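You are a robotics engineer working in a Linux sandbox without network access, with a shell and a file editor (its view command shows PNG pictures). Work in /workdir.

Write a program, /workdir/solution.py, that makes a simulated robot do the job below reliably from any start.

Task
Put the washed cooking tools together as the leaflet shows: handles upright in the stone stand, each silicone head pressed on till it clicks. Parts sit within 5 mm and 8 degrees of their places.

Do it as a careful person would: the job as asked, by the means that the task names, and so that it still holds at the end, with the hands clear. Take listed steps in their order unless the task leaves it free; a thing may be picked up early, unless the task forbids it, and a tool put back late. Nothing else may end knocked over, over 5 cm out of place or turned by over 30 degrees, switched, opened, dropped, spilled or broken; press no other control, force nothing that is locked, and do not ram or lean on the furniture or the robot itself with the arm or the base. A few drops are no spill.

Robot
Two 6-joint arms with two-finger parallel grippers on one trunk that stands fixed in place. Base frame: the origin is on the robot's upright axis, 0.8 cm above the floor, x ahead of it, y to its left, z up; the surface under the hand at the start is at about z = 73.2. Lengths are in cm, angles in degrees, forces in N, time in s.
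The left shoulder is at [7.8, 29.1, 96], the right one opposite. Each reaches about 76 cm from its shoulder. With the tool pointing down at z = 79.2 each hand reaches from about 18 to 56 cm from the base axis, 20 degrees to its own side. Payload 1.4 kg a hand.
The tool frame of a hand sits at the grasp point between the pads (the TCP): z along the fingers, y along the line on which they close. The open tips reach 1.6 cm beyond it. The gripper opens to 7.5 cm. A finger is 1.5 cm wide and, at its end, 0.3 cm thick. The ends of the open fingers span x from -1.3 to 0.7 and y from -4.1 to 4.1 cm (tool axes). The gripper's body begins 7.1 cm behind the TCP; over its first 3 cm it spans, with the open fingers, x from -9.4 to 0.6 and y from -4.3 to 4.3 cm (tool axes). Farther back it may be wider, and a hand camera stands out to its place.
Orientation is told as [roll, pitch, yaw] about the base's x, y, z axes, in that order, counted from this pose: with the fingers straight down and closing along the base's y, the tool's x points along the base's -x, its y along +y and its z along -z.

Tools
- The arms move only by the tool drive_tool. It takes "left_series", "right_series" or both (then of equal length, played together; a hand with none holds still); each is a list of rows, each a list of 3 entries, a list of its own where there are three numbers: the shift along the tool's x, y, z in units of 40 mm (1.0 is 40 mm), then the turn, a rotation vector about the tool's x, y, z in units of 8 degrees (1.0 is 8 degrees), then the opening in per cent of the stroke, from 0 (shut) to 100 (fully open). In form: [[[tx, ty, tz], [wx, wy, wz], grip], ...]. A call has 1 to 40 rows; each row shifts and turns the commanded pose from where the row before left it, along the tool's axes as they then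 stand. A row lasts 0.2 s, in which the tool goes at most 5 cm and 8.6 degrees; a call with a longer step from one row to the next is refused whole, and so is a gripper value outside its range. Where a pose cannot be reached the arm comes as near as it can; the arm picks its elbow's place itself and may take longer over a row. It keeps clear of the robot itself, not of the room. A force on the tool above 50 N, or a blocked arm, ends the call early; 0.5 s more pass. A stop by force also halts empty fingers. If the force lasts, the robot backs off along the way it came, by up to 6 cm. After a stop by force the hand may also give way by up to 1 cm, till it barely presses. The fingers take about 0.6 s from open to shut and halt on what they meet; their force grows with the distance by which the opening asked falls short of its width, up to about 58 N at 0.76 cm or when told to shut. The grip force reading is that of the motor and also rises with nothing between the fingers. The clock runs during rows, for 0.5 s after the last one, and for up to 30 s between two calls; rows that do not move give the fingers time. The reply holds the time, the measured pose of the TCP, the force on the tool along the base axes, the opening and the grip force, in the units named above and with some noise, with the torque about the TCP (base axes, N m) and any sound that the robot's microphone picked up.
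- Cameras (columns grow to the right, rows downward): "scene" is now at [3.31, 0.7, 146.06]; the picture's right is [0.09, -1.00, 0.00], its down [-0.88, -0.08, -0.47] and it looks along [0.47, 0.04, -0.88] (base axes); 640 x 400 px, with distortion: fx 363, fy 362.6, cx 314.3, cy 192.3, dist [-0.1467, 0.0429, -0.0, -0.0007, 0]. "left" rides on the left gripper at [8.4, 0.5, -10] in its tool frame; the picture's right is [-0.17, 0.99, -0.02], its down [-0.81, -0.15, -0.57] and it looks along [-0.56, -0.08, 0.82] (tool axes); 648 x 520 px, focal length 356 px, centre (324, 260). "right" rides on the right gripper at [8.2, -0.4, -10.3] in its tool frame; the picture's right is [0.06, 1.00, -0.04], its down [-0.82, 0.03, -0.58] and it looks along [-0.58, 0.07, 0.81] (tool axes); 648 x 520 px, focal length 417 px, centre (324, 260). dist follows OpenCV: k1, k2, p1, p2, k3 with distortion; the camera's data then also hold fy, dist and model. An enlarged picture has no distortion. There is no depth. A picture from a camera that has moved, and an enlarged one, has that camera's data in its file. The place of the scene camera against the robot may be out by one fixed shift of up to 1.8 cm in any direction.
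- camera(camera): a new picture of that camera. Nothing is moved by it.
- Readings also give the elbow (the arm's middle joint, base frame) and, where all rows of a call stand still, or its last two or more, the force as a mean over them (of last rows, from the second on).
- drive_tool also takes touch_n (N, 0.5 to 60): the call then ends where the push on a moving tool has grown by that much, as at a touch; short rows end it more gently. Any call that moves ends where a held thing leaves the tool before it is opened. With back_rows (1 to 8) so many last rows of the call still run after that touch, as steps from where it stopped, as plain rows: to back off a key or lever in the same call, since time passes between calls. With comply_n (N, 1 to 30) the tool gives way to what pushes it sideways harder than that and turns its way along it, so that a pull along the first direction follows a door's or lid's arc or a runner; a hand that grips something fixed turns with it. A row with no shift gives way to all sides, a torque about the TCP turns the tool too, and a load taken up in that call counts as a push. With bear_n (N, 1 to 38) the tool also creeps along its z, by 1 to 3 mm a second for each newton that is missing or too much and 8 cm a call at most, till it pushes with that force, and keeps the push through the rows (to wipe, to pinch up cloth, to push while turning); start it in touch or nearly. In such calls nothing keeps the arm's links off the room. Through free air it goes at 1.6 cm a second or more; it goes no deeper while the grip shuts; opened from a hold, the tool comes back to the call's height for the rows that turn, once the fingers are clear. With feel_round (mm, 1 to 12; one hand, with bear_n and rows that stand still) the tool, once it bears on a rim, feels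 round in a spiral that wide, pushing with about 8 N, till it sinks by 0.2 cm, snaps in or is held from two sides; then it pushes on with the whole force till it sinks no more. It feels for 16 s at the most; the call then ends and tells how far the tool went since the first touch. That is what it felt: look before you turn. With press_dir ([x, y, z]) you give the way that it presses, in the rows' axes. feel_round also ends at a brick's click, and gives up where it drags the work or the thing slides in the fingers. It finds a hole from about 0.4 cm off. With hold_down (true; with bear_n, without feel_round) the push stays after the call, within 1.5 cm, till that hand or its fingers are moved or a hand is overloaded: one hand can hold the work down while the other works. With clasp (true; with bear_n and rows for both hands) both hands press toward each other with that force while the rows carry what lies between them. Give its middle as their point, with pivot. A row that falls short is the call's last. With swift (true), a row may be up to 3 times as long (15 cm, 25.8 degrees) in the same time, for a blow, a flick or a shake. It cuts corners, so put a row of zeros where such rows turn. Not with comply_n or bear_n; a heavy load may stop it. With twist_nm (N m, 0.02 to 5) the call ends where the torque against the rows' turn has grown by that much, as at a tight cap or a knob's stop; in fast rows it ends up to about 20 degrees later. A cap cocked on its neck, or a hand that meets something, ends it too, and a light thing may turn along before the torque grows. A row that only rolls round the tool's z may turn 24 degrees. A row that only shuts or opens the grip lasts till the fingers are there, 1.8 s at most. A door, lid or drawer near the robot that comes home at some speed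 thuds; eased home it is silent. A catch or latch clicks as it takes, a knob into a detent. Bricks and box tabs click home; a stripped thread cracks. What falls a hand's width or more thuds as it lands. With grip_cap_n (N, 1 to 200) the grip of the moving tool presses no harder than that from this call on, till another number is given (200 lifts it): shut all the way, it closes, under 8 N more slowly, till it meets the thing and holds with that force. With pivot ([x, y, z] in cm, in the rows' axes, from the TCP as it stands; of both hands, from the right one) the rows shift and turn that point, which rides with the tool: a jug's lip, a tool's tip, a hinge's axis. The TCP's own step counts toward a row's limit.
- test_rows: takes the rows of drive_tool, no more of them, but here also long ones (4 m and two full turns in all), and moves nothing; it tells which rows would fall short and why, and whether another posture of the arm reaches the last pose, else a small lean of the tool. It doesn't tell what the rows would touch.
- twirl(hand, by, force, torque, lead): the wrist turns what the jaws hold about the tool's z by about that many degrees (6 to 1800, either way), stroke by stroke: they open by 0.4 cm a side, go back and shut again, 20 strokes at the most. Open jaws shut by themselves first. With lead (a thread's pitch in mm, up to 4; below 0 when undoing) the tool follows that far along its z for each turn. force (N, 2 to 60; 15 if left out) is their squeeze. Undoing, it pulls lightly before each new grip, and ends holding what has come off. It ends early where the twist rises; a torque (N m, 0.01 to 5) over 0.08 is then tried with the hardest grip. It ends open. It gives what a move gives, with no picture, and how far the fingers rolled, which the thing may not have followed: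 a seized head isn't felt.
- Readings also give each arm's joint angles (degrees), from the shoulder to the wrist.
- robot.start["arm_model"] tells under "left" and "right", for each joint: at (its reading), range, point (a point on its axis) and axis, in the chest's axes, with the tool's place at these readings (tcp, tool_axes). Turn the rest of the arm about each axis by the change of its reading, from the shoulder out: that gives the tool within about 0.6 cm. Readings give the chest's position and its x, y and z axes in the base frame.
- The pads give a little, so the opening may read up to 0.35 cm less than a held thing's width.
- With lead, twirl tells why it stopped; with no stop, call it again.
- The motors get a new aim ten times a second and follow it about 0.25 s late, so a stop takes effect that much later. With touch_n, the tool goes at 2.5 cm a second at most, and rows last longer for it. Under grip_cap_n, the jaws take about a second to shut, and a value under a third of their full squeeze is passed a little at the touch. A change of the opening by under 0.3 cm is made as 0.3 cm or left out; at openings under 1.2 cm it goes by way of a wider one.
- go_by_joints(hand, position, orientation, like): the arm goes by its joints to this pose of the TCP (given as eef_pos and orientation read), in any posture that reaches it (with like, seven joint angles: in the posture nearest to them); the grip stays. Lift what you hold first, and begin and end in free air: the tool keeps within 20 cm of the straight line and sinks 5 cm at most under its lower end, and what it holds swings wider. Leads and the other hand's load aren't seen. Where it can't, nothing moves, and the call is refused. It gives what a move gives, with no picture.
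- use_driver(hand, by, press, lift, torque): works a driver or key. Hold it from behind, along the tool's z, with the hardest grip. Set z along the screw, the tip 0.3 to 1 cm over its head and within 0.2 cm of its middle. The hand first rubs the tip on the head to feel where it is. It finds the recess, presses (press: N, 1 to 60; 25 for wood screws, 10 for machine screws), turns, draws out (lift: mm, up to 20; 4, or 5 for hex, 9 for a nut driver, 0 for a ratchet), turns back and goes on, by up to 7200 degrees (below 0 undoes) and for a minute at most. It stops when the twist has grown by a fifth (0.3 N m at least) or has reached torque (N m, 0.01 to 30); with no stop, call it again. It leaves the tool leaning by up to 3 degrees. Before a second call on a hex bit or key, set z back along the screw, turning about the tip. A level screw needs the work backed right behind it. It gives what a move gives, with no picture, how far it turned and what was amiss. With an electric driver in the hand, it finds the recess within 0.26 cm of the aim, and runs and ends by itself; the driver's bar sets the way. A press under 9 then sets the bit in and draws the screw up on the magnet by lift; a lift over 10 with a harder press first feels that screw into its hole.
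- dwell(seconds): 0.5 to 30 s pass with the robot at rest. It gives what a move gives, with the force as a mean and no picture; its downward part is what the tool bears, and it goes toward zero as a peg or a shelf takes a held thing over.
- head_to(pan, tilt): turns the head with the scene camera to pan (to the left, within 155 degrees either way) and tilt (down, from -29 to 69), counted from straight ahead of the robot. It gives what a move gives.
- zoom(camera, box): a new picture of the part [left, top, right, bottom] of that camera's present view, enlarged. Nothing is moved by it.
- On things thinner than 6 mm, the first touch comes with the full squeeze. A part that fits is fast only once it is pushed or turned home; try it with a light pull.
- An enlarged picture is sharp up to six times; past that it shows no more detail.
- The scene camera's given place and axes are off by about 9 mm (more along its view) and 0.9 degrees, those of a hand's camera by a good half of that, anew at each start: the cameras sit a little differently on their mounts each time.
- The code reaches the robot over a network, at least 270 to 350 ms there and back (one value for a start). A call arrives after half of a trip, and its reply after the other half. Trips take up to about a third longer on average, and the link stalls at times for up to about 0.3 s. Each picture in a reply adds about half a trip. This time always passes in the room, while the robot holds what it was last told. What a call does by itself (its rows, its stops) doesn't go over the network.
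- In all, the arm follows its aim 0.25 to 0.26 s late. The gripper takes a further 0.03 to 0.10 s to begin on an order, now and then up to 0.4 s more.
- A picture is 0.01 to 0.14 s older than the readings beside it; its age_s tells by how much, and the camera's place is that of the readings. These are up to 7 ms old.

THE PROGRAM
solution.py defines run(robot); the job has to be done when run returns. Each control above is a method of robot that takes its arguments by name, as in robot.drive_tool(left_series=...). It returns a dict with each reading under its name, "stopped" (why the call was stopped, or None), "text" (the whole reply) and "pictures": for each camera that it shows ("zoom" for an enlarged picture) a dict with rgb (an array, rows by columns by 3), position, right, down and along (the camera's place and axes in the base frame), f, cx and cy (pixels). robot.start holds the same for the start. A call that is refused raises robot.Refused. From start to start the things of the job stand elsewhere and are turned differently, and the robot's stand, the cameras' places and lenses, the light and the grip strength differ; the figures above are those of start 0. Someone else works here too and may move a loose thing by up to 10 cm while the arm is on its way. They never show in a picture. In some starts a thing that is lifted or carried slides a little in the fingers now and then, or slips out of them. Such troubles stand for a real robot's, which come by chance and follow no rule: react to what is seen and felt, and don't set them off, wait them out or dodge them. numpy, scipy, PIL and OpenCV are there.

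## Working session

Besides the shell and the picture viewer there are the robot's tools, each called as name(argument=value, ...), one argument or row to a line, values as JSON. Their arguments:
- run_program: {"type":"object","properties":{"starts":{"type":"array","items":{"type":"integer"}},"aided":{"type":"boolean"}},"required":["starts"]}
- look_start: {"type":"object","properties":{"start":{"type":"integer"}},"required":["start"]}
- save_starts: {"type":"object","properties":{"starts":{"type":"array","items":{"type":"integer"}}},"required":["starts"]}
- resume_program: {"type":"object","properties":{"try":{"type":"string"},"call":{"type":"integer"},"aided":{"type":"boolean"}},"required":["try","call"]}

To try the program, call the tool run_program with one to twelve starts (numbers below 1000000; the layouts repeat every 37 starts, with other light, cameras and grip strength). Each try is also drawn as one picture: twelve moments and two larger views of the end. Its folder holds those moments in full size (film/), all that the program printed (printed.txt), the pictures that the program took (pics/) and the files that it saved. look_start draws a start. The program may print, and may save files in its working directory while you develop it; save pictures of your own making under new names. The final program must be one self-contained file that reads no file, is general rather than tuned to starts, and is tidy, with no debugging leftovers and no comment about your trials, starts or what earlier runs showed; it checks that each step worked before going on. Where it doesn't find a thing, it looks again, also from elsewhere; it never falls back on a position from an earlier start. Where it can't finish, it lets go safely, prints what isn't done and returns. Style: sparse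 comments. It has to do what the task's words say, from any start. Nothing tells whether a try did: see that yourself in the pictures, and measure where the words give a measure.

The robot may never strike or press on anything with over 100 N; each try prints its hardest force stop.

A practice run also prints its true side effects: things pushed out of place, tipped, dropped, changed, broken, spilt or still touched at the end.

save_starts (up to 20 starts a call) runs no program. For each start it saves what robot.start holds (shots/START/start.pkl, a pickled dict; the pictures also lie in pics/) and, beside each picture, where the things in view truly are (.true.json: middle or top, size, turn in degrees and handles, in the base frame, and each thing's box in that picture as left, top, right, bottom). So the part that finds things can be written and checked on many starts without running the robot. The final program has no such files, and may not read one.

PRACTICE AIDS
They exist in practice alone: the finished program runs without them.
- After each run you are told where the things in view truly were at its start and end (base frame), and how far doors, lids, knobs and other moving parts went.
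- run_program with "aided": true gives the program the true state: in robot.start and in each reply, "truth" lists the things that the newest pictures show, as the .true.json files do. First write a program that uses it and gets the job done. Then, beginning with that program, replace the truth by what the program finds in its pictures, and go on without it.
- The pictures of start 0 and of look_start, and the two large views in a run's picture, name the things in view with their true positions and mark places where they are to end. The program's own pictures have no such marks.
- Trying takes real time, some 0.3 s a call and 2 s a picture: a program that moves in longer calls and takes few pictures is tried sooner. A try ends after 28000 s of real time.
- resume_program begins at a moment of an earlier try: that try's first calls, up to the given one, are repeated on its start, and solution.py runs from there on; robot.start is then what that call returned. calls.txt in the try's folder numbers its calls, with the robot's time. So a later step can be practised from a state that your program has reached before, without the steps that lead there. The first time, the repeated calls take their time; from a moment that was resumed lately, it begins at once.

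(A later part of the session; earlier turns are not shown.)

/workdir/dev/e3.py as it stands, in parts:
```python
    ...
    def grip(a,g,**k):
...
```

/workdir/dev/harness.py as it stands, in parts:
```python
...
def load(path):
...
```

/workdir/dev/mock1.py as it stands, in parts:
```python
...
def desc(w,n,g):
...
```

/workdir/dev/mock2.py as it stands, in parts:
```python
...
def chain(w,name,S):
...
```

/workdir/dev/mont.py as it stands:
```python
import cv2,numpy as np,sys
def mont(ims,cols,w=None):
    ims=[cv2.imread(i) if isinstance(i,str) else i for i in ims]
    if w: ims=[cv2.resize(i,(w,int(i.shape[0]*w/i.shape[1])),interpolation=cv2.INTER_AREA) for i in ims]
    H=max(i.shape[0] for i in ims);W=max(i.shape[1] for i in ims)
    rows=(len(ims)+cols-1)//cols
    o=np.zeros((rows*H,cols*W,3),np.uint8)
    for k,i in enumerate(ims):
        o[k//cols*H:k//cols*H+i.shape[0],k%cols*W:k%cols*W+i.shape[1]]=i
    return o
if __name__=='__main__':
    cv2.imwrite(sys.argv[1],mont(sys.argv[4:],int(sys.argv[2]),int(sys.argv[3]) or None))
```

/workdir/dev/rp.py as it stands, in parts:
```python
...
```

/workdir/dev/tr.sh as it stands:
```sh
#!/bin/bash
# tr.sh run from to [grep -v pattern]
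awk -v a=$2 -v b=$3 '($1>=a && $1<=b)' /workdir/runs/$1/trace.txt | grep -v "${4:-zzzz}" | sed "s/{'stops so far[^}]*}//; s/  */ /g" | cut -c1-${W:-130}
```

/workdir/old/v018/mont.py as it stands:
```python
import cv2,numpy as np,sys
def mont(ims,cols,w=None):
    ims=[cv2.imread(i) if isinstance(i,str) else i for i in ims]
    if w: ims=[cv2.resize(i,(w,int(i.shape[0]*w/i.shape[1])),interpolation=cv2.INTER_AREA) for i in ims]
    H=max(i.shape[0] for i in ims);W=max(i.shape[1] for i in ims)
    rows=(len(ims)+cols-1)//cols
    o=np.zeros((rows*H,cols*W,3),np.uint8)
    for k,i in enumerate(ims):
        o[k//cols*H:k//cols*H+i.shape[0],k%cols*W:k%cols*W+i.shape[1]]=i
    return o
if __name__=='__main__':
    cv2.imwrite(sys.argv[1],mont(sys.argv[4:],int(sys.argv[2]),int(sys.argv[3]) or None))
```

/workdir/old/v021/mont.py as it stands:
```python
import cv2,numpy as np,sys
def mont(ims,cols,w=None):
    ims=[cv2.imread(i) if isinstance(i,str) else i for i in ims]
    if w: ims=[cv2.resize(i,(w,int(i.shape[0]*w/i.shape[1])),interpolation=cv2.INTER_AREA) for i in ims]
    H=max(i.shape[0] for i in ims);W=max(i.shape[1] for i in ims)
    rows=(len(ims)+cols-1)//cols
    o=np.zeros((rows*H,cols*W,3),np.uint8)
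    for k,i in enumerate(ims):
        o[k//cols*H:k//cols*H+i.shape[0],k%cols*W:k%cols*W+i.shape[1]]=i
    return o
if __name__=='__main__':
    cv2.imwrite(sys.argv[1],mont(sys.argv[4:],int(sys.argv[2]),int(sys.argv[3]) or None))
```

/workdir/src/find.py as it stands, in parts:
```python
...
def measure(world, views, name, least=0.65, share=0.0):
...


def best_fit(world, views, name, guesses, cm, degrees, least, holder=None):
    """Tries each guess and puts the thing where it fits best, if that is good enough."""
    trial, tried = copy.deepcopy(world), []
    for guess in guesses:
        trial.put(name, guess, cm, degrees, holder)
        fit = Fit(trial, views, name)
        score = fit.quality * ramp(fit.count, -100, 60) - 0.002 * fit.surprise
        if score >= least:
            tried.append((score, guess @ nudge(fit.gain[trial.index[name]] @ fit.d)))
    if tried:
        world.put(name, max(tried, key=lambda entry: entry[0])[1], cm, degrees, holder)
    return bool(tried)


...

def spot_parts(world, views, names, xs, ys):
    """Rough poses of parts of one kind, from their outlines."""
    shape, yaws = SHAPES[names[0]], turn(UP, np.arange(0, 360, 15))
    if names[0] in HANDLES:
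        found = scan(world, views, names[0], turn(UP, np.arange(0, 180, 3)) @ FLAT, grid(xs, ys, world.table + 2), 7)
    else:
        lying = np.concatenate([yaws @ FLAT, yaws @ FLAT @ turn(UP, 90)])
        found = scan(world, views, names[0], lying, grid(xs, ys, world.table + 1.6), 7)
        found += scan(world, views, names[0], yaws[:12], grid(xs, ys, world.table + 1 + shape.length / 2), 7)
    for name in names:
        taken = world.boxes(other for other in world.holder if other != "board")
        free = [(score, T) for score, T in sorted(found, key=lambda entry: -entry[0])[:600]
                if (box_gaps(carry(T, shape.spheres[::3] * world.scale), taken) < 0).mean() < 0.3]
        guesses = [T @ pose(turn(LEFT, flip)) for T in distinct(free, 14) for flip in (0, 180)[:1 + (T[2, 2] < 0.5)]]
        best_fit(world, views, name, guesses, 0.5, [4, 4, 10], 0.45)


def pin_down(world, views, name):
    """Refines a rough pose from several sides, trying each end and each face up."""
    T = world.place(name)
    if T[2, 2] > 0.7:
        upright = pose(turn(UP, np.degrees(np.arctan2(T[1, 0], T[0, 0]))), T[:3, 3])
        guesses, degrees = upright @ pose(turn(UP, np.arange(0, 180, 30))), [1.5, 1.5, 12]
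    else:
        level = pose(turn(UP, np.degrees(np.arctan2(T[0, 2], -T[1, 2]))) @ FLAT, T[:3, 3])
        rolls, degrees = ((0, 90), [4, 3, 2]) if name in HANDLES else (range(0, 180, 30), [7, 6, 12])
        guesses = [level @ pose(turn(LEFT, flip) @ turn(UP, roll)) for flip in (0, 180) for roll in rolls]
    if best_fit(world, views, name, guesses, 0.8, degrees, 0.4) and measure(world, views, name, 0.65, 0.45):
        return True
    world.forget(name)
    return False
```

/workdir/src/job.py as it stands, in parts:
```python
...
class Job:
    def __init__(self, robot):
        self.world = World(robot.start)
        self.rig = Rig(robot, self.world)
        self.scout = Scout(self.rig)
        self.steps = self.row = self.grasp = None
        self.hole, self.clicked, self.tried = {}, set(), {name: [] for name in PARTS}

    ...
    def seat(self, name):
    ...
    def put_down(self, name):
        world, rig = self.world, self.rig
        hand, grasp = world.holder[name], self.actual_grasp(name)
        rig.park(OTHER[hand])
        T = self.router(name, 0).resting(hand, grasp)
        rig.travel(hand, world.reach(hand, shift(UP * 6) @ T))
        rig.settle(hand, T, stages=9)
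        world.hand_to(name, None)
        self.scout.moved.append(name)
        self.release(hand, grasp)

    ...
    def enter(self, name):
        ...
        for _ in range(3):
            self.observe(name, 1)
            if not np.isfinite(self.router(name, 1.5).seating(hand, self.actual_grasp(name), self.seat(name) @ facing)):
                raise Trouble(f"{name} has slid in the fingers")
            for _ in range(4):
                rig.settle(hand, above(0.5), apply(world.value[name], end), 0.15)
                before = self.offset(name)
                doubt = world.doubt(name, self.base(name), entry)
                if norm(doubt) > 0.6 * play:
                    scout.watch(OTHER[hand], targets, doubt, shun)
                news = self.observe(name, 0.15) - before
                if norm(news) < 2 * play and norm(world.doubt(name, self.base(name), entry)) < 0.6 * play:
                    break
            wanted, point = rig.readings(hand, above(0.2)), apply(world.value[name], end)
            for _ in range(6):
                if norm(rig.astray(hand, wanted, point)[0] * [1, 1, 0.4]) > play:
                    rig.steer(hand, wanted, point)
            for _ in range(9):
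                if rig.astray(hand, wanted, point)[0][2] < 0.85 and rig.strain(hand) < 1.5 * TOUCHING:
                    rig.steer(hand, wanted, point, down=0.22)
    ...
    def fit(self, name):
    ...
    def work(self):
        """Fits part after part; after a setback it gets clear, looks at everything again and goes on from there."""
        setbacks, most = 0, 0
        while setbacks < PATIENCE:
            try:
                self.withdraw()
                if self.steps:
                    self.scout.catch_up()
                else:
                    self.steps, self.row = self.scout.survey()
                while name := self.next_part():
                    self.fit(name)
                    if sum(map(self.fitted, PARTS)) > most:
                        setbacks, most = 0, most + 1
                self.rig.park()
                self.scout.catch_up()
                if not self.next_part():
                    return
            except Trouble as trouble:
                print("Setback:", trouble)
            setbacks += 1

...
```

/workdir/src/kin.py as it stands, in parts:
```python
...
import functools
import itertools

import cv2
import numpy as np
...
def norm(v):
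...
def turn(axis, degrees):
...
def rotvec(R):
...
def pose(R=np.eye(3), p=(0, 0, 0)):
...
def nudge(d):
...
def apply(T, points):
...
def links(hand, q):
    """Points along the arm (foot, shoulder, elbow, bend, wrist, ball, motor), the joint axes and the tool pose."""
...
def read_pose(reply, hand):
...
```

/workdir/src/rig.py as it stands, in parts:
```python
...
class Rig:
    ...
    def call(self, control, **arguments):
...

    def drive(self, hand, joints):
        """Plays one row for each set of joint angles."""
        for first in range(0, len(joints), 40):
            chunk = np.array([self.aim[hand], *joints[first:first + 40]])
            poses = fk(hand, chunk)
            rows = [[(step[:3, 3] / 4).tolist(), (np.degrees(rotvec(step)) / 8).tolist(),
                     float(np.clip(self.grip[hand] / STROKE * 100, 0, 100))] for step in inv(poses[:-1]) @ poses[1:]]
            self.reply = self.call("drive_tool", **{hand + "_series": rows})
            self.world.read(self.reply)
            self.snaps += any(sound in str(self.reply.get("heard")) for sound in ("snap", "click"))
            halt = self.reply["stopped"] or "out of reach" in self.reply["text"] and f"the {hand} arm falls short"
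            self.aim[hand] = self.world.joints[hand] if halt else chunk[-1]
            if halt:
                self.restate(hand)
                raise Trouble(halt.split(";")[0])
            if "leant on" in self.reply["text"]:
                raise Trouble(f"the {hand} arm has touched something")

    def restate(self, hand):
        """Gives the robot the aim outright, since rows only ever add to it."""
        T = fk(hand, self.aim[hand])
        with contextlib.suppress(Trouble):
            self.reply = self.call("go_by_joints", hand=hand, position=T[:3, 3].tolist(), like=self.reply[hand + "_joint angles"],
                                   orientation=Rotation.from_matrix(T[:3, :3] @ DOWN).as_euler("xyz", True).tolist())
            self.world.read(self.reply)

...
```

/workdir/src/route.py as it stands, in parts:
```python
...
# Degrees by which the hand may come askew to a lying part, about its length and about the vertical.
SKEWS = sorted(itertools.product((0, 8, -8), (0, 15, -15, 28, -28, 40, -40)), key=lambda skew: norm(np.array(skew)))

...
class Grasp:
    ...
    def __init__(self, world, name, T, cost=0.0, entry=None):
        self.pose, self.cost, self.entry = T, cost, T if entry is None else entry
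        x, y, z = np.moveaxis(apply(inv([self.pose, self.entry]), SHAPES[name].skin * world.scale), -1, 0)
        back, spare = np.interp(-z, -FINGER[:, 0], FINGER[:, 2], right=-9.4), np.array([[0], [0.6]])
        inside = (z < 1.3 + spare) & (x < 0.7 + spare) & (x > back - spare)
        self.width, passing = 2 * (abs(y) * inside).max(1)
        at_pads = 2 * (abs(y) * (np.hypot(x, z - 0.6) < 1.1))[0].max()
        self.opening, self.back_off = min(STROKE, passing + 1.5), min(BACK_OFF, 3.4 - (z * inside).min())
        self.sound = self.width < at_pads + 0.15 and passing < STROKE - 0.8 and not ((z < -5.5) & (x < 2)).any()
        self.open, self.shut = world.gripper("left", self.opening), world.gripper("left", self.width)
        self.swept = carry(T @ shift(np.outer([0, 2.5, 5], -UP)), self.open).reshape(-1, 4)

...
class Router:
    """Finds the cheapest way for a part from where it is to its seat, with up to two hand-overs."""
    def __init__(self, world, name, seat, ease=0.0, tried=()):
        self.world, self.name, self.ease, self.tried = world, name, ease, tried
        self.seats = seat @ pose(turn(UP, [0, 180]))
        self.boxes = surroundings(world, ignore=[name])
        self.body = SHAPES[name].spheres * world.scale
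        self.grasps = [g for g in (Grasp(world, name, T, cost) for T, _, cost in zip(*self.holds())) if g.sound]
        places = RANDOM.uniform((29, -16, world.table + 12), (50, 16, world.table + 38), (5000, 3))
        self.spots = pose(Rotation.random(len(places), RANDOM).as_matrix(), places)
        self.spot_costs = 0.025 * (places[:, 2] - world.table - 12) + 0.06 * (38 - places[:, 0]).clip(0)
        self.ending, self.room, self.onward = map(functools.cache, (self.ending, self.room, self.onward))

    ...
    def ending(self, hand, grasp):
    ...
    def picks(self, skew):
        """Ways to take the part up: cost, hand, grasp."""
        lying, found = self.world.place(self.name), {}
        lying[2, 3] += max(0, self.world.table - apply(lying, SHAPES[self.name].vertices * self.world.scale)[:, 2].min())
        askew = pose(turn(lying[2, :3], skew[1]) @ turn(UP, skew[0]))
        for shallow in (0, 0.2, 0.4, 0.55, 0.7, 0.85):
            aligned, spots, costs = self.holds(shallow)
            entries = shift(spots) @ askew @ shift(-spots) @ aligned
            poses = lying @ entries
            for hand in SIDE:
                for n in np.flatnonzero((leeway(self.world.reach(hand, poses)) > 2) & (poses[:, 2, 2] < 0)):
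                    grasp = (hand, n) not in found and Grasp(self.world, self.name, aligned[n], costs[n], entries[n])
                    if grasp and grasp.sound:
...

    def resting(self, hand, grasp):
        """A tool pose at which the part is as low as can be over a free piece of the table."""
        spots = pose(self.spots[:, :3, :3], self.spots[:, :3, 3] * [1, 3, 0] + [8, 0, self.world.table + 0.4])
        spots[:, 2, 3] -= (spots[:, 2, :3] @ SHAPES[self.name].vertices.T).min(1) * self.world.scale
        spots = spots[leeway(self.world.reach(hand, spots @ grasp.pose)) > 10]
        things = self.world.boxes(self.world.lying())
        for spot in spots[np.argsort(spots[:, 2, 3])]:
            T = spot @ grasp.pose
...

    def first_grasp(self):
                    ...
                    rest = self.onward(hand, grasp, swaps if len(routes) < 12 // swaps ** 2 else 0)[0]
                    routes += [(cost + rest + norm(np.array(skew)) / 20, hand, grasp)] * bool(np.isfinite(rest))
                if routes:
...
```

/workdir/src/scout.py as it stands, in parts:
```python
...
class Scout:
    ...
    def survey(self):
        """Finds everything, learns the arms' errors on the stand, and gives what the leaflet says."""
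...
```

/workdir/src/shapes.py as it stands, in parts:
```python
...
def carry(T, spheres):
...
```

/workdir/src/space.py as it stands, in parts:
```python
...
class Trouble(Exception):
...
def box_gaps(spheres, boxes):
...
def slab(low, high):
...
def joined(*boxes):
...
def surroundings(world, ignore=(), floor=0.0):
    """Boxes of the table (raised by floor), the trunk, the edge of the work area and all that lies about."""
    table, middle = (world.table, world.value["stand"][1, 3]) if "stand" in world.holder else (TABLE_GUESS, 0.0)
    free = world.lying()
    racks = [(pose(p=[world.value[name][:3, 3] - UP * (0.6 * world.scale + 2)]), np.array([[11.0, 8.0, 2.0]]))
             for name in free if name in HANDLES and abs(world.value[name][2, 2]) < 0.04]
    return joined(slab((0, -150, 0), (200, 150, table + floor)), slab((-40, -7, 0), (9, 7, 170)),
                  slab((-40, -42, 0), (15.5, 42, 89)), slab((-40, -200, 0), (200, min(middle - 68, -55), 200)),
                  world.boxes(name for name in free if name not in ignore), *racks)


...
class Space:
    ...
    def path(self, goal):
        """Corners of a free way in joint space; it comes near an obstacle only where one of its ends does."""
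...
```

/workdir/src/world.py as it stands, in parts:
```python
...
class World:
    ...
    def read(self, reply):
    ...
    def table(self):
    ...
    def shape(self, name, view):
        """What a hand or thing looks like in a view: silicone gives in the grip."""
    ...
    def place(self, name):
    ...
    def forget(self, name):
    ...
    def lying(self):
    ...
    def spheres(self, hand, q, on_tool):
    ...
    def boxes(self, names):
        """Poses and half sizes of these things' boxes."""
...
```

View /workdir/runs/021_start19/film.png

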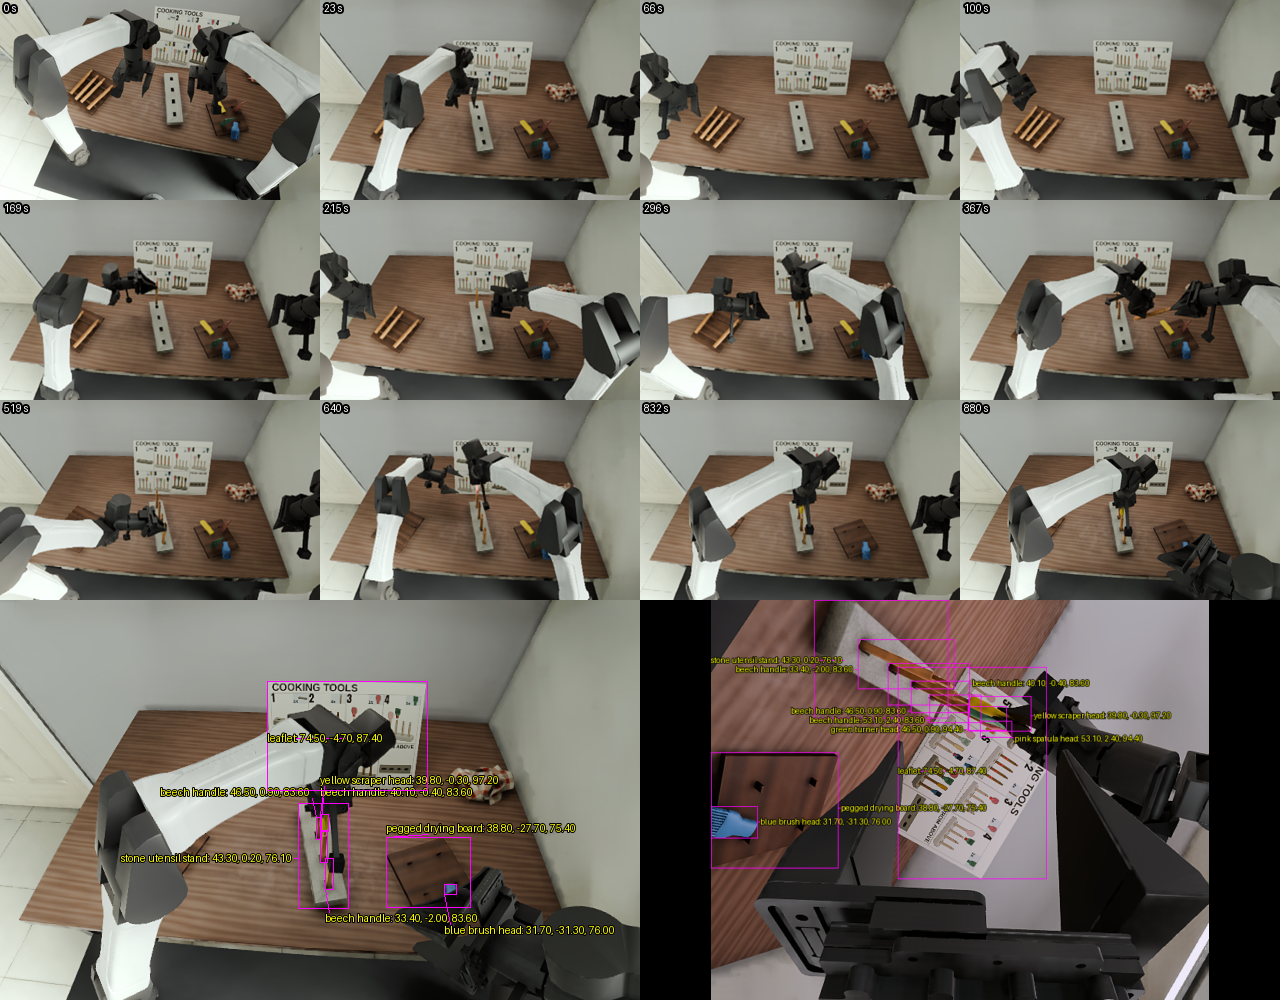

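```bash
cd /workdir && python - <<'E'
import sys;sys.path[:0]=['/workdir/dev','/workdir/src']
from harness import load
from rig import *
np.set_printoptions(precision=1,suppress=True,linewidth=170)
L=load('runs/021_start19/log.pkl')
for n in (534,541,547):
    r=L[n][2];q=ik('right',read_pose(r,'right'));print(n,q,r['right_joint angles'],r['right_elbow']);print(links('right',q)[0].tolist().__repr__()[:0],links('right',q)[0].round().tolist())
import glob
for f in sorted(glob.glob('runs/01[678]_*/log.pkl')+glob.glob('runs/021_*/log.pkl')):
    L=load(f);o=[]
    for h in SIDE:
        Q=np.array([ik(h,read_pose(r,h)) for a,k,r in L if h+'_eef_pos' in r]);P=links(h,Q)[0]
        o.append('%s q1 %.0f..%.0f q2min %.0f elbow x>%.0f |y|<%.0f'%(h[0],Q[:,0].min(),Q[:,0].max(),Q[:,1].min(),P[:,2:4,0].min(),abs(P[:,2:4,1]).max()))
    print(f[5:16],*o,sep='  ')
E
```

```text
534 [-22.5 -54.2 150.8  54.9  20.1  51.3] [-22.6, -54.3, 0.0, 150.7, 54.9, 20.1, 51.4] [-11.91, -22.49, 111.38]
 [[6.0, -30.0, 96.0], [8.0, -31.0, 96.0], [-12.0, -23.0, 111.0], [-11.0, -23.0, 117.0], [11.0, -32.0, 115.0], [14.0, -34.0, 108.0], [19.0, -36.0, 111.0]]
541 [ 43.4 -45.3 118.8  58.2  86.1  78.8] [43.3, -45.4, 0.0, 118.8, 58.2, 86.1, 78.9] [-6.2, -41.49, 114.49]
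 [[6.0, -30.0, 96.0], [7.0, -29.0, 96.0], [-6.0, -42.0, 115.0], [-7.0, -43.0, 120.0], [10.0, -27.0, 127.0], [14.0, -23.0, 122.0], [17.0, -20.0, 127.0]]
547 [ 60.4 -63.3 134.7  53.9 103.   92.2] [60.5, -63.3, 0.0, 134.7, 53.9, 103.1, 92.4] [-4.62, -48.81, 107.89]
 [[6.0, -30.0, 96.0], [7.0, -28.0, 96.0], [-5.0, -49.0, 108.0], [-6.0, -50.0, 114.0], [6.0, -30.0, 121.0], [9.0, -25.0, 117.0], [11.0, -22.0, 122.0]]
016_start0/  l q1 -27..67 q2min -9 elbow x>4 |y|<42  r q1 -33..50 q2min -17 elbow x>0 |y|<34
016_start1/  l q1 -32..66 q2min -8 elbow x>4 |y|<39  r q1 -31..49 q2min -8 elbow x>5 |y|<35
016_start3/  l q1 -41..63 q2min -15 elbow x>1 |y|<43  r q1 -26..53 q2min -8 elbow x>5 |y|<32
016_start4/  l q1 -47..58 q2min -21 elbow x>1 |y|<44  r q1 -26..57 q2min -18 elbow x>-0 |y|<32
017_start0/  l q1 -26..64 q2min -8 elbow x>4 |y|<42  r q1 -41..57 q2min -13 elbow x>2 |y|<42
017_start1/  l q1 -32..63 q2min -50 elbow x>-9 |y|<41  r q1 -31..72 q2min -60 elbow x>-14 |y|<50
017_start2/  l q1 -26..59 q2min -25 elbow x>-3 |y|<37  r q1 -26..52 q2min -14 elbow x>2 |y|<32
017_start3/  l q1 -31..63 q2min -32 elbow x>-4 |y|<40  r q1 -27..54 q2min -21 elbow x>-1 |y|<33
017_start4/  l q1 -30..57 q2min -8 elbow x>4 |y|<43  r q1 -26..57 q2min -30 elbow x>-5 |y|<33
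017_start5/  l q1 -52..66 q2min -42 elbow x>-4 |y|<45  r q1 -26..60 q2min -8 elbow x>5 |y|<32
017_start6/  l q1 -29..65 q2min -36 elbow x>-7 |y|<41  r q1 -26..59 q2min -22 elbow x>1 |y|<37
017_start7/  l q1 -26..63 q2min -16 elbow x>4 |y|<37  r q1 -36..79 q2min -58 elbow x>-10 |y|<52
018_start10  l q1 -26..64 q2min -45 elbow x>-10 |y|<38  r q1 -37..57 q2min -52 elbow x>-11 |y|<42
018_start11  l q1 -26..62 q2min -8 elbow x>4 |y|<34  r q1 -43..56 q2min -21 elbow x>-0 |y|<44
018_start12  l q1 -30..49 q2min -17 elbow x>1 |y|<42  r q1 -27..55 q2min -30 elbow x>-3 |y|<37
018_start13  l q1 -30..60 q2min -24 elbow x>-2 |y|<39  r q1 -44..52 q2min -10 elbow x>4 |y|<46
018_start14  l q1 -41..61 q2min -16 elbow x>1 |y|<44  r q1 -26..50 q2min -8 elbow x>5 |y|<32
018_start4/  l q1 -28..50 q2min -18 elbow x>-0 |y|<43  r q1 -26..59 q2min -32 elbow x>-6 |y|<32
018_start8/  l q1 -26..63 q2min -26 elbow x>-3 |y|<40  r q1 -31..48 q2min -8 elbow x>4 |y|<38
018_start9/  l q1 -26..58 q2min -8 elbow x>4 |y|<36  r q1 -34..64 q2min -32 elbow x>1 |y|<41
021_start15  l q1 -44..67 q2min -44 elbow x>-6 |y|<44  r q1 -26..65 q2min -10 elbow x>3 |y|<38
021_start16  l q1 -26..59 q2min -34 elbow x>-6 |y|<38  r q1 -26..52 q2min -10 elbow x>4 |y|<31
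021_start17  l q1 -26..61 q2min -41 elbow x>-1 |y|<43  r q1 -28..62 q2min -27 elbow x>-3 |y|<33
021_start18  l q1 -26..57 q2min -11 elbow x>3 |y|<39  r q1 -35..61 q2min -70 elbow x>-15 |y|<42
021_start19  l q1 -31..59 q2min -34 elbow x>-3 |y|<41  r q1 -26..62 q2min -63 elbow x>-12 |y|<50
021_start38  l q1 -26..64 q2min -8 elbow x>4 |y|<38  r q1 -31..55 q2min -8 elbow x>5 |y|<33
021_start39  l q1 -30..62 q2min -61 elbow x>-15 |y|<37  r q1 -26..60 q2min -8 elbow x>5 |y|<31
021_start40  l q1 -26..59 q2min -18 elbow x>-0 |y|<40  r q1 -27..61 q2min -15 elbow x>1 |y|<34
```

```bash
cd /workdir && export OMP_NUM_THREADS=1; grep "TROUBLE\|TAKE" runs/021_start15/trace.txt | head -24; grep -m1 TROUBLE runs/021_start40/trace.txt; a=$(grep -m1 TROUBLE runs/021_start40/trace.txt | awk '{print $1}'); b=$(grep -m1 TROUBLE runs/021_start15/trace.txt | awk '{print $1}'); (python dev/rp.py 021_start40 $a & python dev/rp.py 021_start15 $b; wait); ls view/st_021*
```

```text
  51   156 TAKE left handle 1 w15.1/90d
  70   182 TAKE right handle 1 w3.0/180d
  95   217 TAKE left handle 1 w14.6/30d
 151   326 TROUBLE no way to take handle 2 to its seat
 168   392 TROUBLE no way to take handle 2 to its seat
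 185   461 TROUBLE no way to take handle 2 to its seat
 202   526 TROUBLE no way to take handle 2 to its seat
 219   592 TROUBLE no way to take handle 2 to its seat
 237   670 TAKE left handle 2 w9.5/90d
 256   698 TAKE right handle 2 t14.6/30d
 309   798 TROUBLE no way to take handle 3 to its seat
 327   845 TAKE left handle 3 w9.7/75d
 377   920 TAKE left handle 4 t9.0/105d
 393   942 TROUBLE the grip on handle 4 did not take
 399   964 TROUBLE no way to take handle 4 to its seat
 417  1012 TAKE left handle 4 w12.7/75d
 475  1109 TAKE right pink t5.7/30u
 494  1138 TAKE left pink t1.2/60u
 573  1247 TAKE right green t6.7/45d
 641  1341 TAKE right yellow w0.9/60u
 662  1371 TAKE left yellow w4.7/45d
 687  1408 TAKE right yellow w0.8/90d
 764  1527 TAKE right blue w1.5/75d
 566   894 TROUBLE no way to take blue to its seat
Setback: no way to take blue to its seat
calls 567 pics 206 robot 893.7 real 91 cpu 90
Setback: no way to take handle 2 to its seat
calls 152 pics 65 robot 326.3 real 118 cpu 118
view/st_021_start15_151.pkl
view/st_021_start40_566.pkl
```

```bash
cd /workdir && cat > dev/b3.py <<'E'
"""b3.py state name: why no route"""
import sys;sys.path[:0]=['/workdir/src','/workdir/dev']
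from mock2 import *
w,hole,aim,grasp=pickle.load(open('view/st_%s.pkl'%sys.argv[1],'rb'));n=sys.argv[2]
print('table %.2f k %.3f'%(w.table,w.scale))
for m in w.holder: print(m,w.holder[m],w.place(m)[:3,3],w.place(m)[:3,2] if m in PARTS else w.place(m)[:2,0],w.place(m)[2,:2])
for h in SIDE: print(h,w.value[h,'offset'],w.value[h,'base'])
S=seat(w,n,hole[n])
for ease in (0,1):
    r=Router(w,n,S,ease)
    print('ease',ease,[(s,len(r.picks(s))) for s in SKEWS if r.picks(s)])
    print(' picks',[h[0]+desc(w,n,g) for c,h,g in next(filter(None,map(r.picks,SKEWS)),[])][:30])
    print(' ends',sorted({h[0]+desc(w,n,g) for g in r.grasps for h in SIDE if np.isfinite(r.ending(h,g))}))
print(chain(w,n,S))
E
export OMP_NUM_THREADS=1; python dev/b3.py 021_start40_566 blue > view/a.txt & python dev/b3.py 021_start15_151 "handle 2" > view/b.txt; wait; cat view/a.txt view/b.txt
```

```text
table 73.29 k 1.000
stand None [44.8   7.87 77.49] [-0.9  -0.43] [0. 0.]
leaflet None [76.66 16.6  86.62] [ 0.08 -1.  ] [-0.   -0.03]
handle 1 stand [41.65  6.29 83.47] [0.01 0.   1.  ] [ 0.01 -0.  ]
handle 2 stand [35.07  3.13 83.54] [ 0.01 -0.    1.  ] [ 0. -0.]
handle 3 stand [48.1   9.42 83.45] [0.01 0.   1.  ] [ 0. -0.]
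handle 4 stand [54.54 12.59 83.51] [0. 0. 1.] [0. 0.]
pink handle 2 [35.17  3.15 95.09] [0.01 0.   1.  ] [ 0.01 -0.  ]
green handle 1 [41.72  6.35 94.91] [-0.    0.01  1.  ] [0.   0.01]
yellow handle 3 [48.11  9.51 94.91] [-0.01  0.02  1.  ] [0.   0.02]
blue None [ 58.5  -27.16  74.4 ] [-0.41  0.91  0.02] [0.42 0.91]
board None [ 45.66 -21.7   74.18] [0.93 0.38] [-0.01 -0.01]
left [-0.52 -0.54  0.4   0.27  0.28 -2.47] [ 0.97 -0.55 -0.85]
right [ 0.19 -0.17  0.17 -2.59 -0.02  5.02] [-0.14 -0.6  -0.71]
ease 0 []
 picks []
 ends ['lw0.8/90d', 'lw3.9/45d', 'lw3.9/60d', 'lw3.9/75d', 'lw3.9/90d', 'lw6.4/45d', 'lw6.4/60d', 'lw6.4/75d', 'lw6.4/90d', 'lw7.4/45d', 'lw7.4/60d', 'lw7.4/75d', 'lw7.4/90d']
ease 1 []
 picks []
 ends ['lw0.8/90d', 'lw3.9/30d', 'lw3.9/45d', 'lw3.9/60d', 'lw3.9/75d', 'lw3.9/90d', 'lw6.4/45d', 'lw6.4/60d', 'lw6.4/75d', 'lw6.4/90d', 'lw7.4/45d', 'lw7.4/60d', 'lw7.4/75d', 'lw7.4/90d']
(50, 'blu FAIL(0,[np.int64(28), np.int64(0)])')
table 73.84 k 1.009
stand None [40.29  5.9  78.07] [-0.03 -1.  ] [ 0. -0.]
leaflet None [77.4   1.18 87.15] [-0.28 -0.96] [-0.   -0.01]
handle 1 stand [40.59 16.86 84.12] [0.01 0.   1.  ] [ 0.   -0.01]
handle 2 None [40.   35.97 76.61] [0.97 0.25 0.01] [0.02 1.  ]
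handle 3 None [41.44 31.95 76.55] [0.93 0.38 0.  ] [0.01 1.  ]
handle 4 None [40.97 31.89 77.11] [ 0.92  0.38 -0.02] [1.   0.06]
pink None [ 45.65 -26.15  79.98] [0. 0. 1.] [-0.  0.]
green None [ 37.99 -16.57  79.93] [0. 0. 1.] [-0.  0.]
yellow None [ 49.83 -27.69  75.64] [-0.79 -0.6  -0.09] [-0.07  0.99]
blue None [ 36.86 -31.15  75.32] [ 0.99 -0.11 -0.06] [0.48 0.88]
board None [ 42.47 -21.16  74.89] [0.02 1.  ] [-0.  0.]
left [ 0.28 -1.07  0.41  0.8   2.87  0.99] [ 0.34 -0.63  0.35]
right [ 0.4  -0.77  0.41 -2.55  1.33 -2.56] [-0.85  0.2   0.71]
ease 0 []
 picks []
 ends ['lt14.6/0d', 'lt14.6/15d', 'lt14.6/30d', 'lw12.0/45d', 'lw12.0/60d', 'lw12.0/75d', 'lw14.6/0d', 'lw14.6/15d', 'lw14.6/30d', 'lw14.6/45d', 'lw14.6/60d', 'lw14.6/75d', 'lw9.0/60d', 'lw9.0/75d', 'rt12.0/45d', 'rt12.0/60d', 'rt12.0/75d', 'rt14.6/30d', 'rt14.6/45d', 'rt14.6/60d', 'rt14.6/75d', 'rt9.0/60d', 'rw12.0/45d', 'rw12.0/60d', 'rw14.6/30d', 'rw14.6/45d', 'rw14.6/60d', 'rw14.6/75d', 'rw9.0/60d', 'rw9.0/75d']
ease 1 []
 picks []
 ends ['lt14.6/0d', 'lt14.6/15d', 'lt14.6/30d', 'lt14.6/45d', 'lw12.0/45d', 'lw12.0/60d', 'lw12.0/75d', 'lw14.6/0d', 'lw14.6/15d', 'lw14.6/30d', 'lw14.6/45d', 'lw14.6/60d', 'lw14.6/75d', 'lw9.0/60d', 'lw9.0/75d', 'rt12.0/45d', 'rt12.0/60d', 'rt12.0/75d', 'rt14.6/30d', 'rt14.6/45d', 'rt14.6/60d', 'rt14.6/75d', 'rt9.0/60d', 'rw12.0/45d', 'rw12.0/60d', 'rw12.0/75d', 'rw14.6/30d', 'rw14.6/45d', 'rw14.6/60d', 'rw14.6/75d', 'rw9.0/60d', 'rw9.0/75d']
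(50, 'han FAIL(0,[np.int64(30), np.int64(34)])')
```

```bash
cd /workdir && python - <<'E'
def sub(f,a,b):
    p=f'/workdir/src/{f}.py';s=open(p).read();assert s.count(a)==1,(f,a,s.count(a));open(p,'w').write(s.replace(a,b))
sub('space','''    free = world.lying()
    racks = [(pose(p=[world.value[name][:3, 3] - UP * (0.6 * world.scale + 2)]), np.array([[11.0, 8.0, 2.0]]))
             for name in free if name in HANDLES and abs(world.value[name][2, 2]) < 0.04]
    return joined(slab((0, -150, 0), (200, 150, table + floor)), slab((-40, -7, 0), (9, 7, 170)),
                  slab((-40, -42, 0), (15.5, 42, 89)), slab((-40, -200, 0), (200, min(middle - 68, -55), 200)),
                  world.boxes(name for name in free if name not in ignore), *racks)
''','''    return joined(slab((0, -150, 0), (200, 150, table + floor)), slab((-40, -200, 0), (200, min(middle - 68, -55), 200)),
                  slab((-40, -7, 0), (9, 7, 170)), slab((-40, -42, 0), (15.5, 42, 89)),
                  slab((-40, -90, 0), (4, -48, 200)), slab((-40, 48, 0), (4, 90, 200)), slab((-40, -90, 0), (-14, 90, 200)),
                  world.boxes(name for name in world.lying() if name not in ignore))
''')
sub('route','''        self.boxes = surroundings(world, ignore=[name])
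''','''        ground = apply(world.place(name), SHAPES[name].vertices * world.scale)[:, 2].min() - world.table
        self.boxes = surroundings(world, [name], ground if ground < 0 or name in HANDLES and not world.holder[name] else 0)
''')
sub('route','''        lying[2, 3] += max(0, self.world.table - apply(lying, SHAPES[self.name].vertices * self.world.scale)[:, 2].min())
''','')
sub('route','''SKEWS = sorted(itertools.product((0, 8, -8), (0, 15, -15, 28, -28, 40, -40)), key=lambda skew: norm(np.array(skew)))''',
'''SKEWS = sorted(itertools.product((0, 8, -8, 17, -17, 28, -28), (0, 15, -15, 28, -28, 40, -40)), key=norm)''')
sub('route','norm(np.array(skew)) / 20','norm(skew) / 20')
sub('route','''        self.opening, self.back_off''','''        caught = (np.outer([2, -2], y[1]) * inside[1] * (z[1] < 1.25)).max(1).min()
        self.opening, self.back_off''')
sub('route','''        self.sound = self.width < at_pads + 0.15 and passing < STROKE - 0.8 and not ((z < -5.5) & (x < 2)).any()
''','''        self.sound = (self.width < min(at_pads + 0.15, caught / 0.7) and passing < STROKE - 0.8
                      and not ((z < -5.5) & (x < 2)).any())
''')
sub('route','''    def resting(self, hand, grasp):
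        """A tool pose at which the part is as low as can be over a free piece of the table."""''','''    def resting(self, hand, grasp, shun):
        """A tool pose at which the part is as low and flat as can be over a free piece of the table."""''')
sub('route','''        things = self.world.boxes(self.world.lying())
        for spot in spots[np.argsort(spots[:, 2, 3])]:''','''        things = joined(self.world.boxes(self.world.lying()), shun)
        for spot in spots[np.argsort(spots[:, 2, 3] - 3 * abs(spots[:, 2, 1]) + 0.05 * abs(spots[:, 0, 3] - 40))]:''')
sub('route','''* [1, 3, 0] + [8, 0, self.world.table + 0.4])''','''* [1, 3, 0] + [3, 0, self.world.table + 0.4])''')
sub('job','resting(hand, grasp)','resting(hand, grasp, self.first_places)')
sub('job','''        self.steps = self.row = self.grasp = None
''','''        self.steps = self.row = self.grasp = self.first_places = None
''')
sub('job','''                    self.steps, self.row = self.scout.survey()
''','''                    self.steps, self.row = self.scout.survey()
                    self.first_places = self.world.boxes(self.world.lying())
''')
sub('job','if norm(doubt) > 0.6 * play:','if norm(doubt) > 0.8 * play:')
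sub('job','entry)) < 0.6 * play:','entry)) < 0.8 * play:')
# duplicates
sub('find','''def spot_parts(''','''def crowded(world, name, T):
    """Whether a part at this pose would lie inside another thing."""
    others = world.boxes(other for other in world.holder if other not in (name, "board"))
    return (box_gaps(carry(T, SHAPES[name].spheres[::3] * world.scale), others) < -0.2).mean() > 0.3


def spot_parts(''')
sub('find','''        taken = world.boxes(other for other in world.holder if other != "board")
        free = [(score, T) for score, T in sorted(found, key=lambda entry: -entry[0])[:600]
                if (box_gaps(carry(T, shape.spheres[::3] * world.scale), taken) < 0).mean() < 0.3]
''','''        free = [entry for entry in sorted(found, key=lambda entry: -entry[0])[:600] if not crowded(world, name, entry[1])]
''')
sub('find','''    if best_fit(world, views, name, guesses, 0.8, degrees, 0.4) and measure(world, views, name, 0.65, 0.45):
        return True
    world.forget(name)
    return False
''','''    if not (best_fit(world, views, name, guesses, 0.8, degrees, 0.4) and not crowded(world, name, world.place(name))
            and measure(world, views, name, 0.65, 0.45)):
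        world.forget(name)
''')
E
export OMP_NUM_THREADS=1; python dev/b3.py 021_start40_566 blue | tail -7 | cut -c1-400;  W=120 dev/tr.sh 021_start15 25 50 | grep -v " \. "
```

```text
ease 0 [((-17, 0), 2), ((-17, 15), 3), ((-28, 0), 9), ((-28, 15), 5), ((-28, -15), 4), ((-17, 28), 1), ((-28, 28), 6), ((-28, -28), 1), ((-28, 40), 6), ((-28, -40), 3)]
 picks ['rw1.1/45u', 'rw4.2/45u']
 ends ['lw0.8/90d', 'lw3.9/45d', 'lw3.9/60d', 'lw3.9/75d', 'lw3.9/90d', 'lw6.4/45d', 'lw6.4/60d', 'lw6.4/75d', 'lw6.4/90d', 'lw7.4/45d', 'lw7.4/60d', 'lw7.4/75d', 'lw7.4/90d']
ease 1 [((-17, 0), 4), ((-17, 15), 7), ((-28, 0), 11), ((-28, 15), 5), ((-28, -15), 10), ((-17, 28), 7), ((-28, 28), 6), ((-28, -28), 2), ((-17, 40), 1), ((-28, 40), 6), ((-28, -40), 3)]
 picks ['rw4.1/60d', 'rw4.1/45u', 'rw1.1/45u', 'rw7.1/60d']
 ends ['lw0.8/90d', 'lw3.9/30d', 'lw3.9/45d', 'lw3.9/60d', 'lw3.9/75d', 'lw3.9/90d', 'lw6.4/45d', 'lw6.4/60d', 'lw6.4/75d', 'lw6.4/90d', 'lw7.4/45d', 'lw7.4/60d', 'lw7.4/75d', 'lw7.4/90d']
(np.float64(8.890548805099492), 'b 8.9 R:w1.1/45u>w6.4/60d')
 29 61 fit stand r139:1.00 S4
 29 61 AT stand [40.31 5.87 78.04] -91.4
 29 61 fit stand r135:1.00 S0
 29 61 AT stand [40.34 5.88 78.02] -91.4
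 29 61 fit stand r151:1.00 S0
 29 61 AT stand [40.35 5.89 77.96] -91.4
 29 61 fit stand r153:1.00 S1
 29 61 AT stand [40.33 5.89 77.98] -91.4
 29 61 fit stand r126:1.00 S2
 29 61 AT stand [40.31 5.88 78. ] -91.4
 30 67 FIND_PARTS ('handle 1', 'handle 2', 'handle 3', 'handle 4', 'pink', 'green', 'yellow', 'blue')
 41 98 fit handle 1 s125:0.96 l166:0.94 l144:0.97 l163:0.99 S7
 41 98 fit handle 2 s124:0.98 l166:1.00 l164:0.90 l161:0.96 S4
 41 98 fit handle 3 s76:0.98 s77:0.99 l128:0.96 l104:0.85 l124:0.92 S3
 41 98 fit handle 4 s62:0.94 s58:0.96 l88:0.77 l100:0.88 l84:0.87 S33
 48 119 fit pink s86:0.98 s92:0.97 r137:0.99 r163:0.98 r143:1.00 S3
 48 119 fit green s112:0.97 s99:0.99 r166:1.00 r151:1.00 r92:1.00 S3
 48 119 fit yellow s41:0.98 s48:0.97 r50:0.99 r64:0.99 r49:0.99 S1
 48 119 fit blue s89:0.99 r76:0.99 r114:0.98 r121:0.99 S2
 48 119 fit board s131:0.98 s117:0.99 r93:0.91 r88:0.91 r108:0.99 S9
 48 119 AT board [ 42.48 -21.19 74.88] 89.1
 48 119 PICK handle 1
 50 153 fit handle 1 s115:0.95 S0
 50 153 fit handle 2 s120:0.96 S0
 50 153 fit handle 3 s47:1.00 S0
 50 153 fit handle 4 s68:0.95 S3
```

```bash
cd /workdir && python - <<'E'
def sub(f,a,b):
    p=f'/workdir/src/{f}.py';s=open(p).read();assert s.count(a)==1,(f,a,s.count(a));open(p,'w').write(s.replace(a,b))
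def cut(f,a,b,new):
    p=f'/workdir/src/{f}.py';s=open(p).read();i=s.index(a);j=s.index(b,i) if b else len(s);open(p,'w').write(s[:i]+new+s[j:])
cut('find','def crowded(','def spot_parts(','')
sub('find','''def best_fit(''','''def crowded(world, name, T):
    """Whether a part at this pose would lie inside another thing."""
    others = world.boxes(other for other in world.holder if other not in (name, "board"))
    return name in PARTS and (box_gaps(carry(T, SHAPES[name].spheres[::3] * world.scale), others) < -0.2).mean() > 0.3


def best_fit(''')
sub('find','''            tried.append((score, guess @ nudge(fit.gain[trial.index[name]] @ fit.d)))
''','''            tried.append((score, guess @ nudge(fit.gain[trial.index[name]] @ fit.d)))
    tried = [(score, T) for score, T in tried if holder or not crowded(world, name, T)]
''')
cut('find','def pin_down(',None,'''def pin_down(world, views, name):
    """Refines a rough pose from several sides, trying each end and each face up, level first and then aslant."""
    T = world.place(name)
    if T[2, 2] > 0.7:
        upright = pose(turn(UP, np.degrees(np.arctan2(T[1, 0], T[0, 0]))), T[:3, 3])
        rounds, degrees = [upright @ pose(turn(UP, np.arange(0, 180, 30)))], [1.5, 1.5, 12]
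    else:
        level = pose(turn(UP, np.degrees(np.arctan2(T[0, 2], -T[1, 2]))) @ FLAT, T[:3, 3])
        rolls, degrees = ((0, 90), [4, 3, 2]) if name in HANDLES else (range(0, 180, 30), [7, 6, 12])
        rounds = [[level @ pose(turn(AHEAD, slant) @ turn(LEFT, flip) @ turn(UP, roll), LEFT * abs(slant) / 12)
                   for slant in slants for flip in (0, 180) for roll in rolls] for slants in ((0,), (-40, -17, 17, 40))]
    if not any(best_fit(world, views, name, guesses, 0.8, degrees, 0.4) and measure(world, views, name, 0.65, 0.45)
               for guesses in rounds):
        world.forget(name)
''')
cut('rig','    def drive(','    def restate(','''    def drive(self, hand, joints, retreat=True):
        """Plays one row for each set of joint angles; an arm that comes to lean on something goes back a little."""
        for first in range(0, len(joints), 40):
            chunk = np.array([self.aim[hand], *joints[first:first + 40]])
            poses = fk(hand, chunk)
            rows = [[(step[:3, 3] / 4).tolist(), (np.degrees(rotvec(step)) / 8).tolist(),
                     float(np.clip(self.grip[hand] / STROKE * 100, 0, 100))] for step in inv(poses[:-1]) @ poses[1:]]
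            self.reply = self.call("drive_tool", **{hand + "_series": rows})
            self.world.read(self.reply)
            self.snaps += any(sound in str(self.reply.get("heard")) for sound in ("snap", "click"))
            halt = self.reply["stopped"] or "out of reach" in self.reply["text"] and f"the {hand} arm falls short"
            self.aim[hand] = self.world.joints[hand] if halt else chunk[-1]
            if retreat and re.search(hand + r" [\\w ]+ leant on", self.reply["text"]):
                self.drive(hand, chunk[norm(chunk - self.world.joints[hand]).argmin()::-1][:6], retreat=False)
                halt = f"the {hand} arm has touched something"
            if halt:
                self.restate(hand)
                raise Trouble(halt.split(";")[0])

''')
sub('kin','import itertools\n','import itertools\nimport re\n')
E
grep -n "def withdraw" -A16 src/job.py; W=150 dev/tr.sh 018_start10 560 640 | grep "TAKE\|TROUBLE\|GRIP"
```

```text
259:    def withdraw(self):
260-        """Gets the hands out of whatever they were at."""
261-        world, rig = self.world, self.rig
262-        for hand in sorted(SIDE, key=lambda hand: bool(world.held(hand))):
263-            name = world.held(hand)
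264-            if name:
265-                rig.fingers(hand, 0)
266-                if world.opening[hand] < EMPTY and (abs(self.offset(name)) < [1, 1, overlap(world, name) + 1]).all():
267-                    self.let_go(name, 1.8 * (name in HEADS))
268-                elif world.opening[hand] < EMPTY:
269-                    world.forget(name)
270-            way = way_out(world, hand)
271-            if way is not None:
272-                rig.glide(hand, way)
273-
274-    def fit(self, name):
275-        world = self.world
 564 862 TROUBLE green could not be brought to its seat as it was held
 583 896 TAKE right green w0.8/120d
 594 912 GRIP width 2.67 read 2.59 force 55
 599 920 TAKE left green t6.7/45d
 612 935 GRIP width 0.64 read 0.60 force 55
```

```bash
cd /workdir && W=150 dev/tr.sh 018_start10 430 565 | grep "TAKE\|TROUBLE\|GRIP\|HOLD"; n=$(grep "TAKE.*to8.1/45d" runs/018_start10/trace.txt | head -1| awk '{print $1}'); W=130 dev/tr.sh 018_start10 $n $((n+20)) | grep " \. "; ls runs/018_start10/fits | awk -F_ -v n=$n '$1>n && $1<n+16'
```

```text
 430 637 TROUBLE green could not be brought to its seat as it was held
 450 675 TAKE left green to8.3/105d
 463 696 TROUBLE the grip on green did not take
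 471 710 TAKE left green to8.2/105d
 489 736 TROUBLE the grip on green did not take
 497 754 TAKE left green w0.7/135d
 510 773 GRIP width 2.68 read 2.33 force 55
 513 775 HOLD [ 0.55 -0.16 1.04] [-6.1 -1.3 11.3]
 515 782 TAKE right green t5.7/90d
 519 786 HOLD [ 0.73 -0.15 0.8 ] [-5.7 -1.4 9.1]
 524 792 HOLD [ 0.74 -0.15 0.78] [-5.6 -1.3 8.6]
 528 799 GRIP width 0.74 read 0.58 force 54
 533 802 HOLD [0.38 0.03 0.32] [ 1.7 1.4 -0.7]
 536 814 TAKE left green to8.1/45d
 540 818 HOLD [ 0.58 0.01 -0.19] [ 0.5 0.7 -0.8]
 545 823 HOLD [ 0.58 0. -0.2 ] [ 0.1 0.4 -0.8]
 551 839 TROUBLE the grip on green did not take
 564 862 TROUBLE green could not be brought to its seat as it was held
 536 814 . l 2 [ 31.2 41.8 100. ] lag [-0.42 -0.05 0.07 0.08 0.03 -0.49] F [2.4, 0.2, 0.4] g 1.96 
 537 818 . l 17 [ 37. 15.3 101.2] lag [ 0.06 -0.71 0.4 -0.08 -0.15 0.01] F [0.7, 0.0, -0.2] g 1.96 GAP 5.8 3.2@16 3.2 
 541 821 . l 3 [ 37.5 14.7 101.3] lag [-0.24 -0.11 0.32 -0.5 -0.18 0.53] F [0.0, 0.3, 0.6] g 1.96 
 542 823 . l 7 [38.9 11.4 99.8] lag [-0.11 0.15 -0.03 -0.62 0.09 0.32] F [0.6, 1.9, 0.3] g 1.96 
 546 827 . l 5 [40.1 9.3 98.8] lag [ 0.03 -0.11 0.32 -0.9 0.42 0.52] F [-3.2, 1.4, 0.2] g 1.96 
 547 828 . l 1 [40.2 9.2 99. ] lag [-0.11 -0.14 0.1 -0.13 0.24 0.37] F [-0.3, 0.5, 3.0] g 1.96 
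 548 829 . l 2 [40.2 9.2 99. ] lag [-0.13 -0.17 0.14 -0.18 0.11 0.3 ] F [-0.2, 1.9, 1.4] g 1.09 
 549 835 . l 2 [40.3 9.2 99.1] lag [-0.1 -0.26 0.37 -0.34 0.04 0.25] F [-3.2, 1.5, -1.1] g 1.06 
 550 837 . l 2 [40.3 9.2 99.1] lag [-0.08 -0.25 0.36 -0.35 0.05 0.26] F [-0.1, 0.6, 0.7] g 2.06 
 551 839 . l 7 [ 38.4 13.4 100.8] lag [-0.16 -0.47 0.34 -0.03 -0.26 -0.02] F [2.1, -1.3, -1.7] g 2.06 
 552 841 . l 8 [ 36.1 18.4 102.8] lag [-0.31 -0.48 0.41 -0.2 -0.47 -0.13] F [0.6, -1.0, -0.9] g 2.06 
 553 842 . r 2 [42.5 6. 96.2] lag [ 0.19 -0.46 0.3 -0.52 -0.6 -0.6 ] F [1.2, 0.7, -2.1] g 0.55 
0540_green.jpg
0545_green.jpg
```

```bash
cd /workdir && python - <<'E'
import sys;sys.path[:0]=['/workdir/dev']
from harness import load
L=load('runs/018_start10/log.pkl')
for n in (548,549,550):
    r=L[n][2];print(n,r['time_s'],r['left_gripper_width'],r['left_gripper_force'],r['right_gripper_width'],r['right_gripper_force'],r['stopped'])
E
python dev/mont.py view/m.jpg 1 1400 runs/018_start10/fits/0545_green.jpg
```

```text
548 829.2 1.09 19.2 0.54 55.2 None
549 835.2 1.06 55.3 0.53 55.0 None
550 836.6 2.06 0.1 0.55 55.1 None
```

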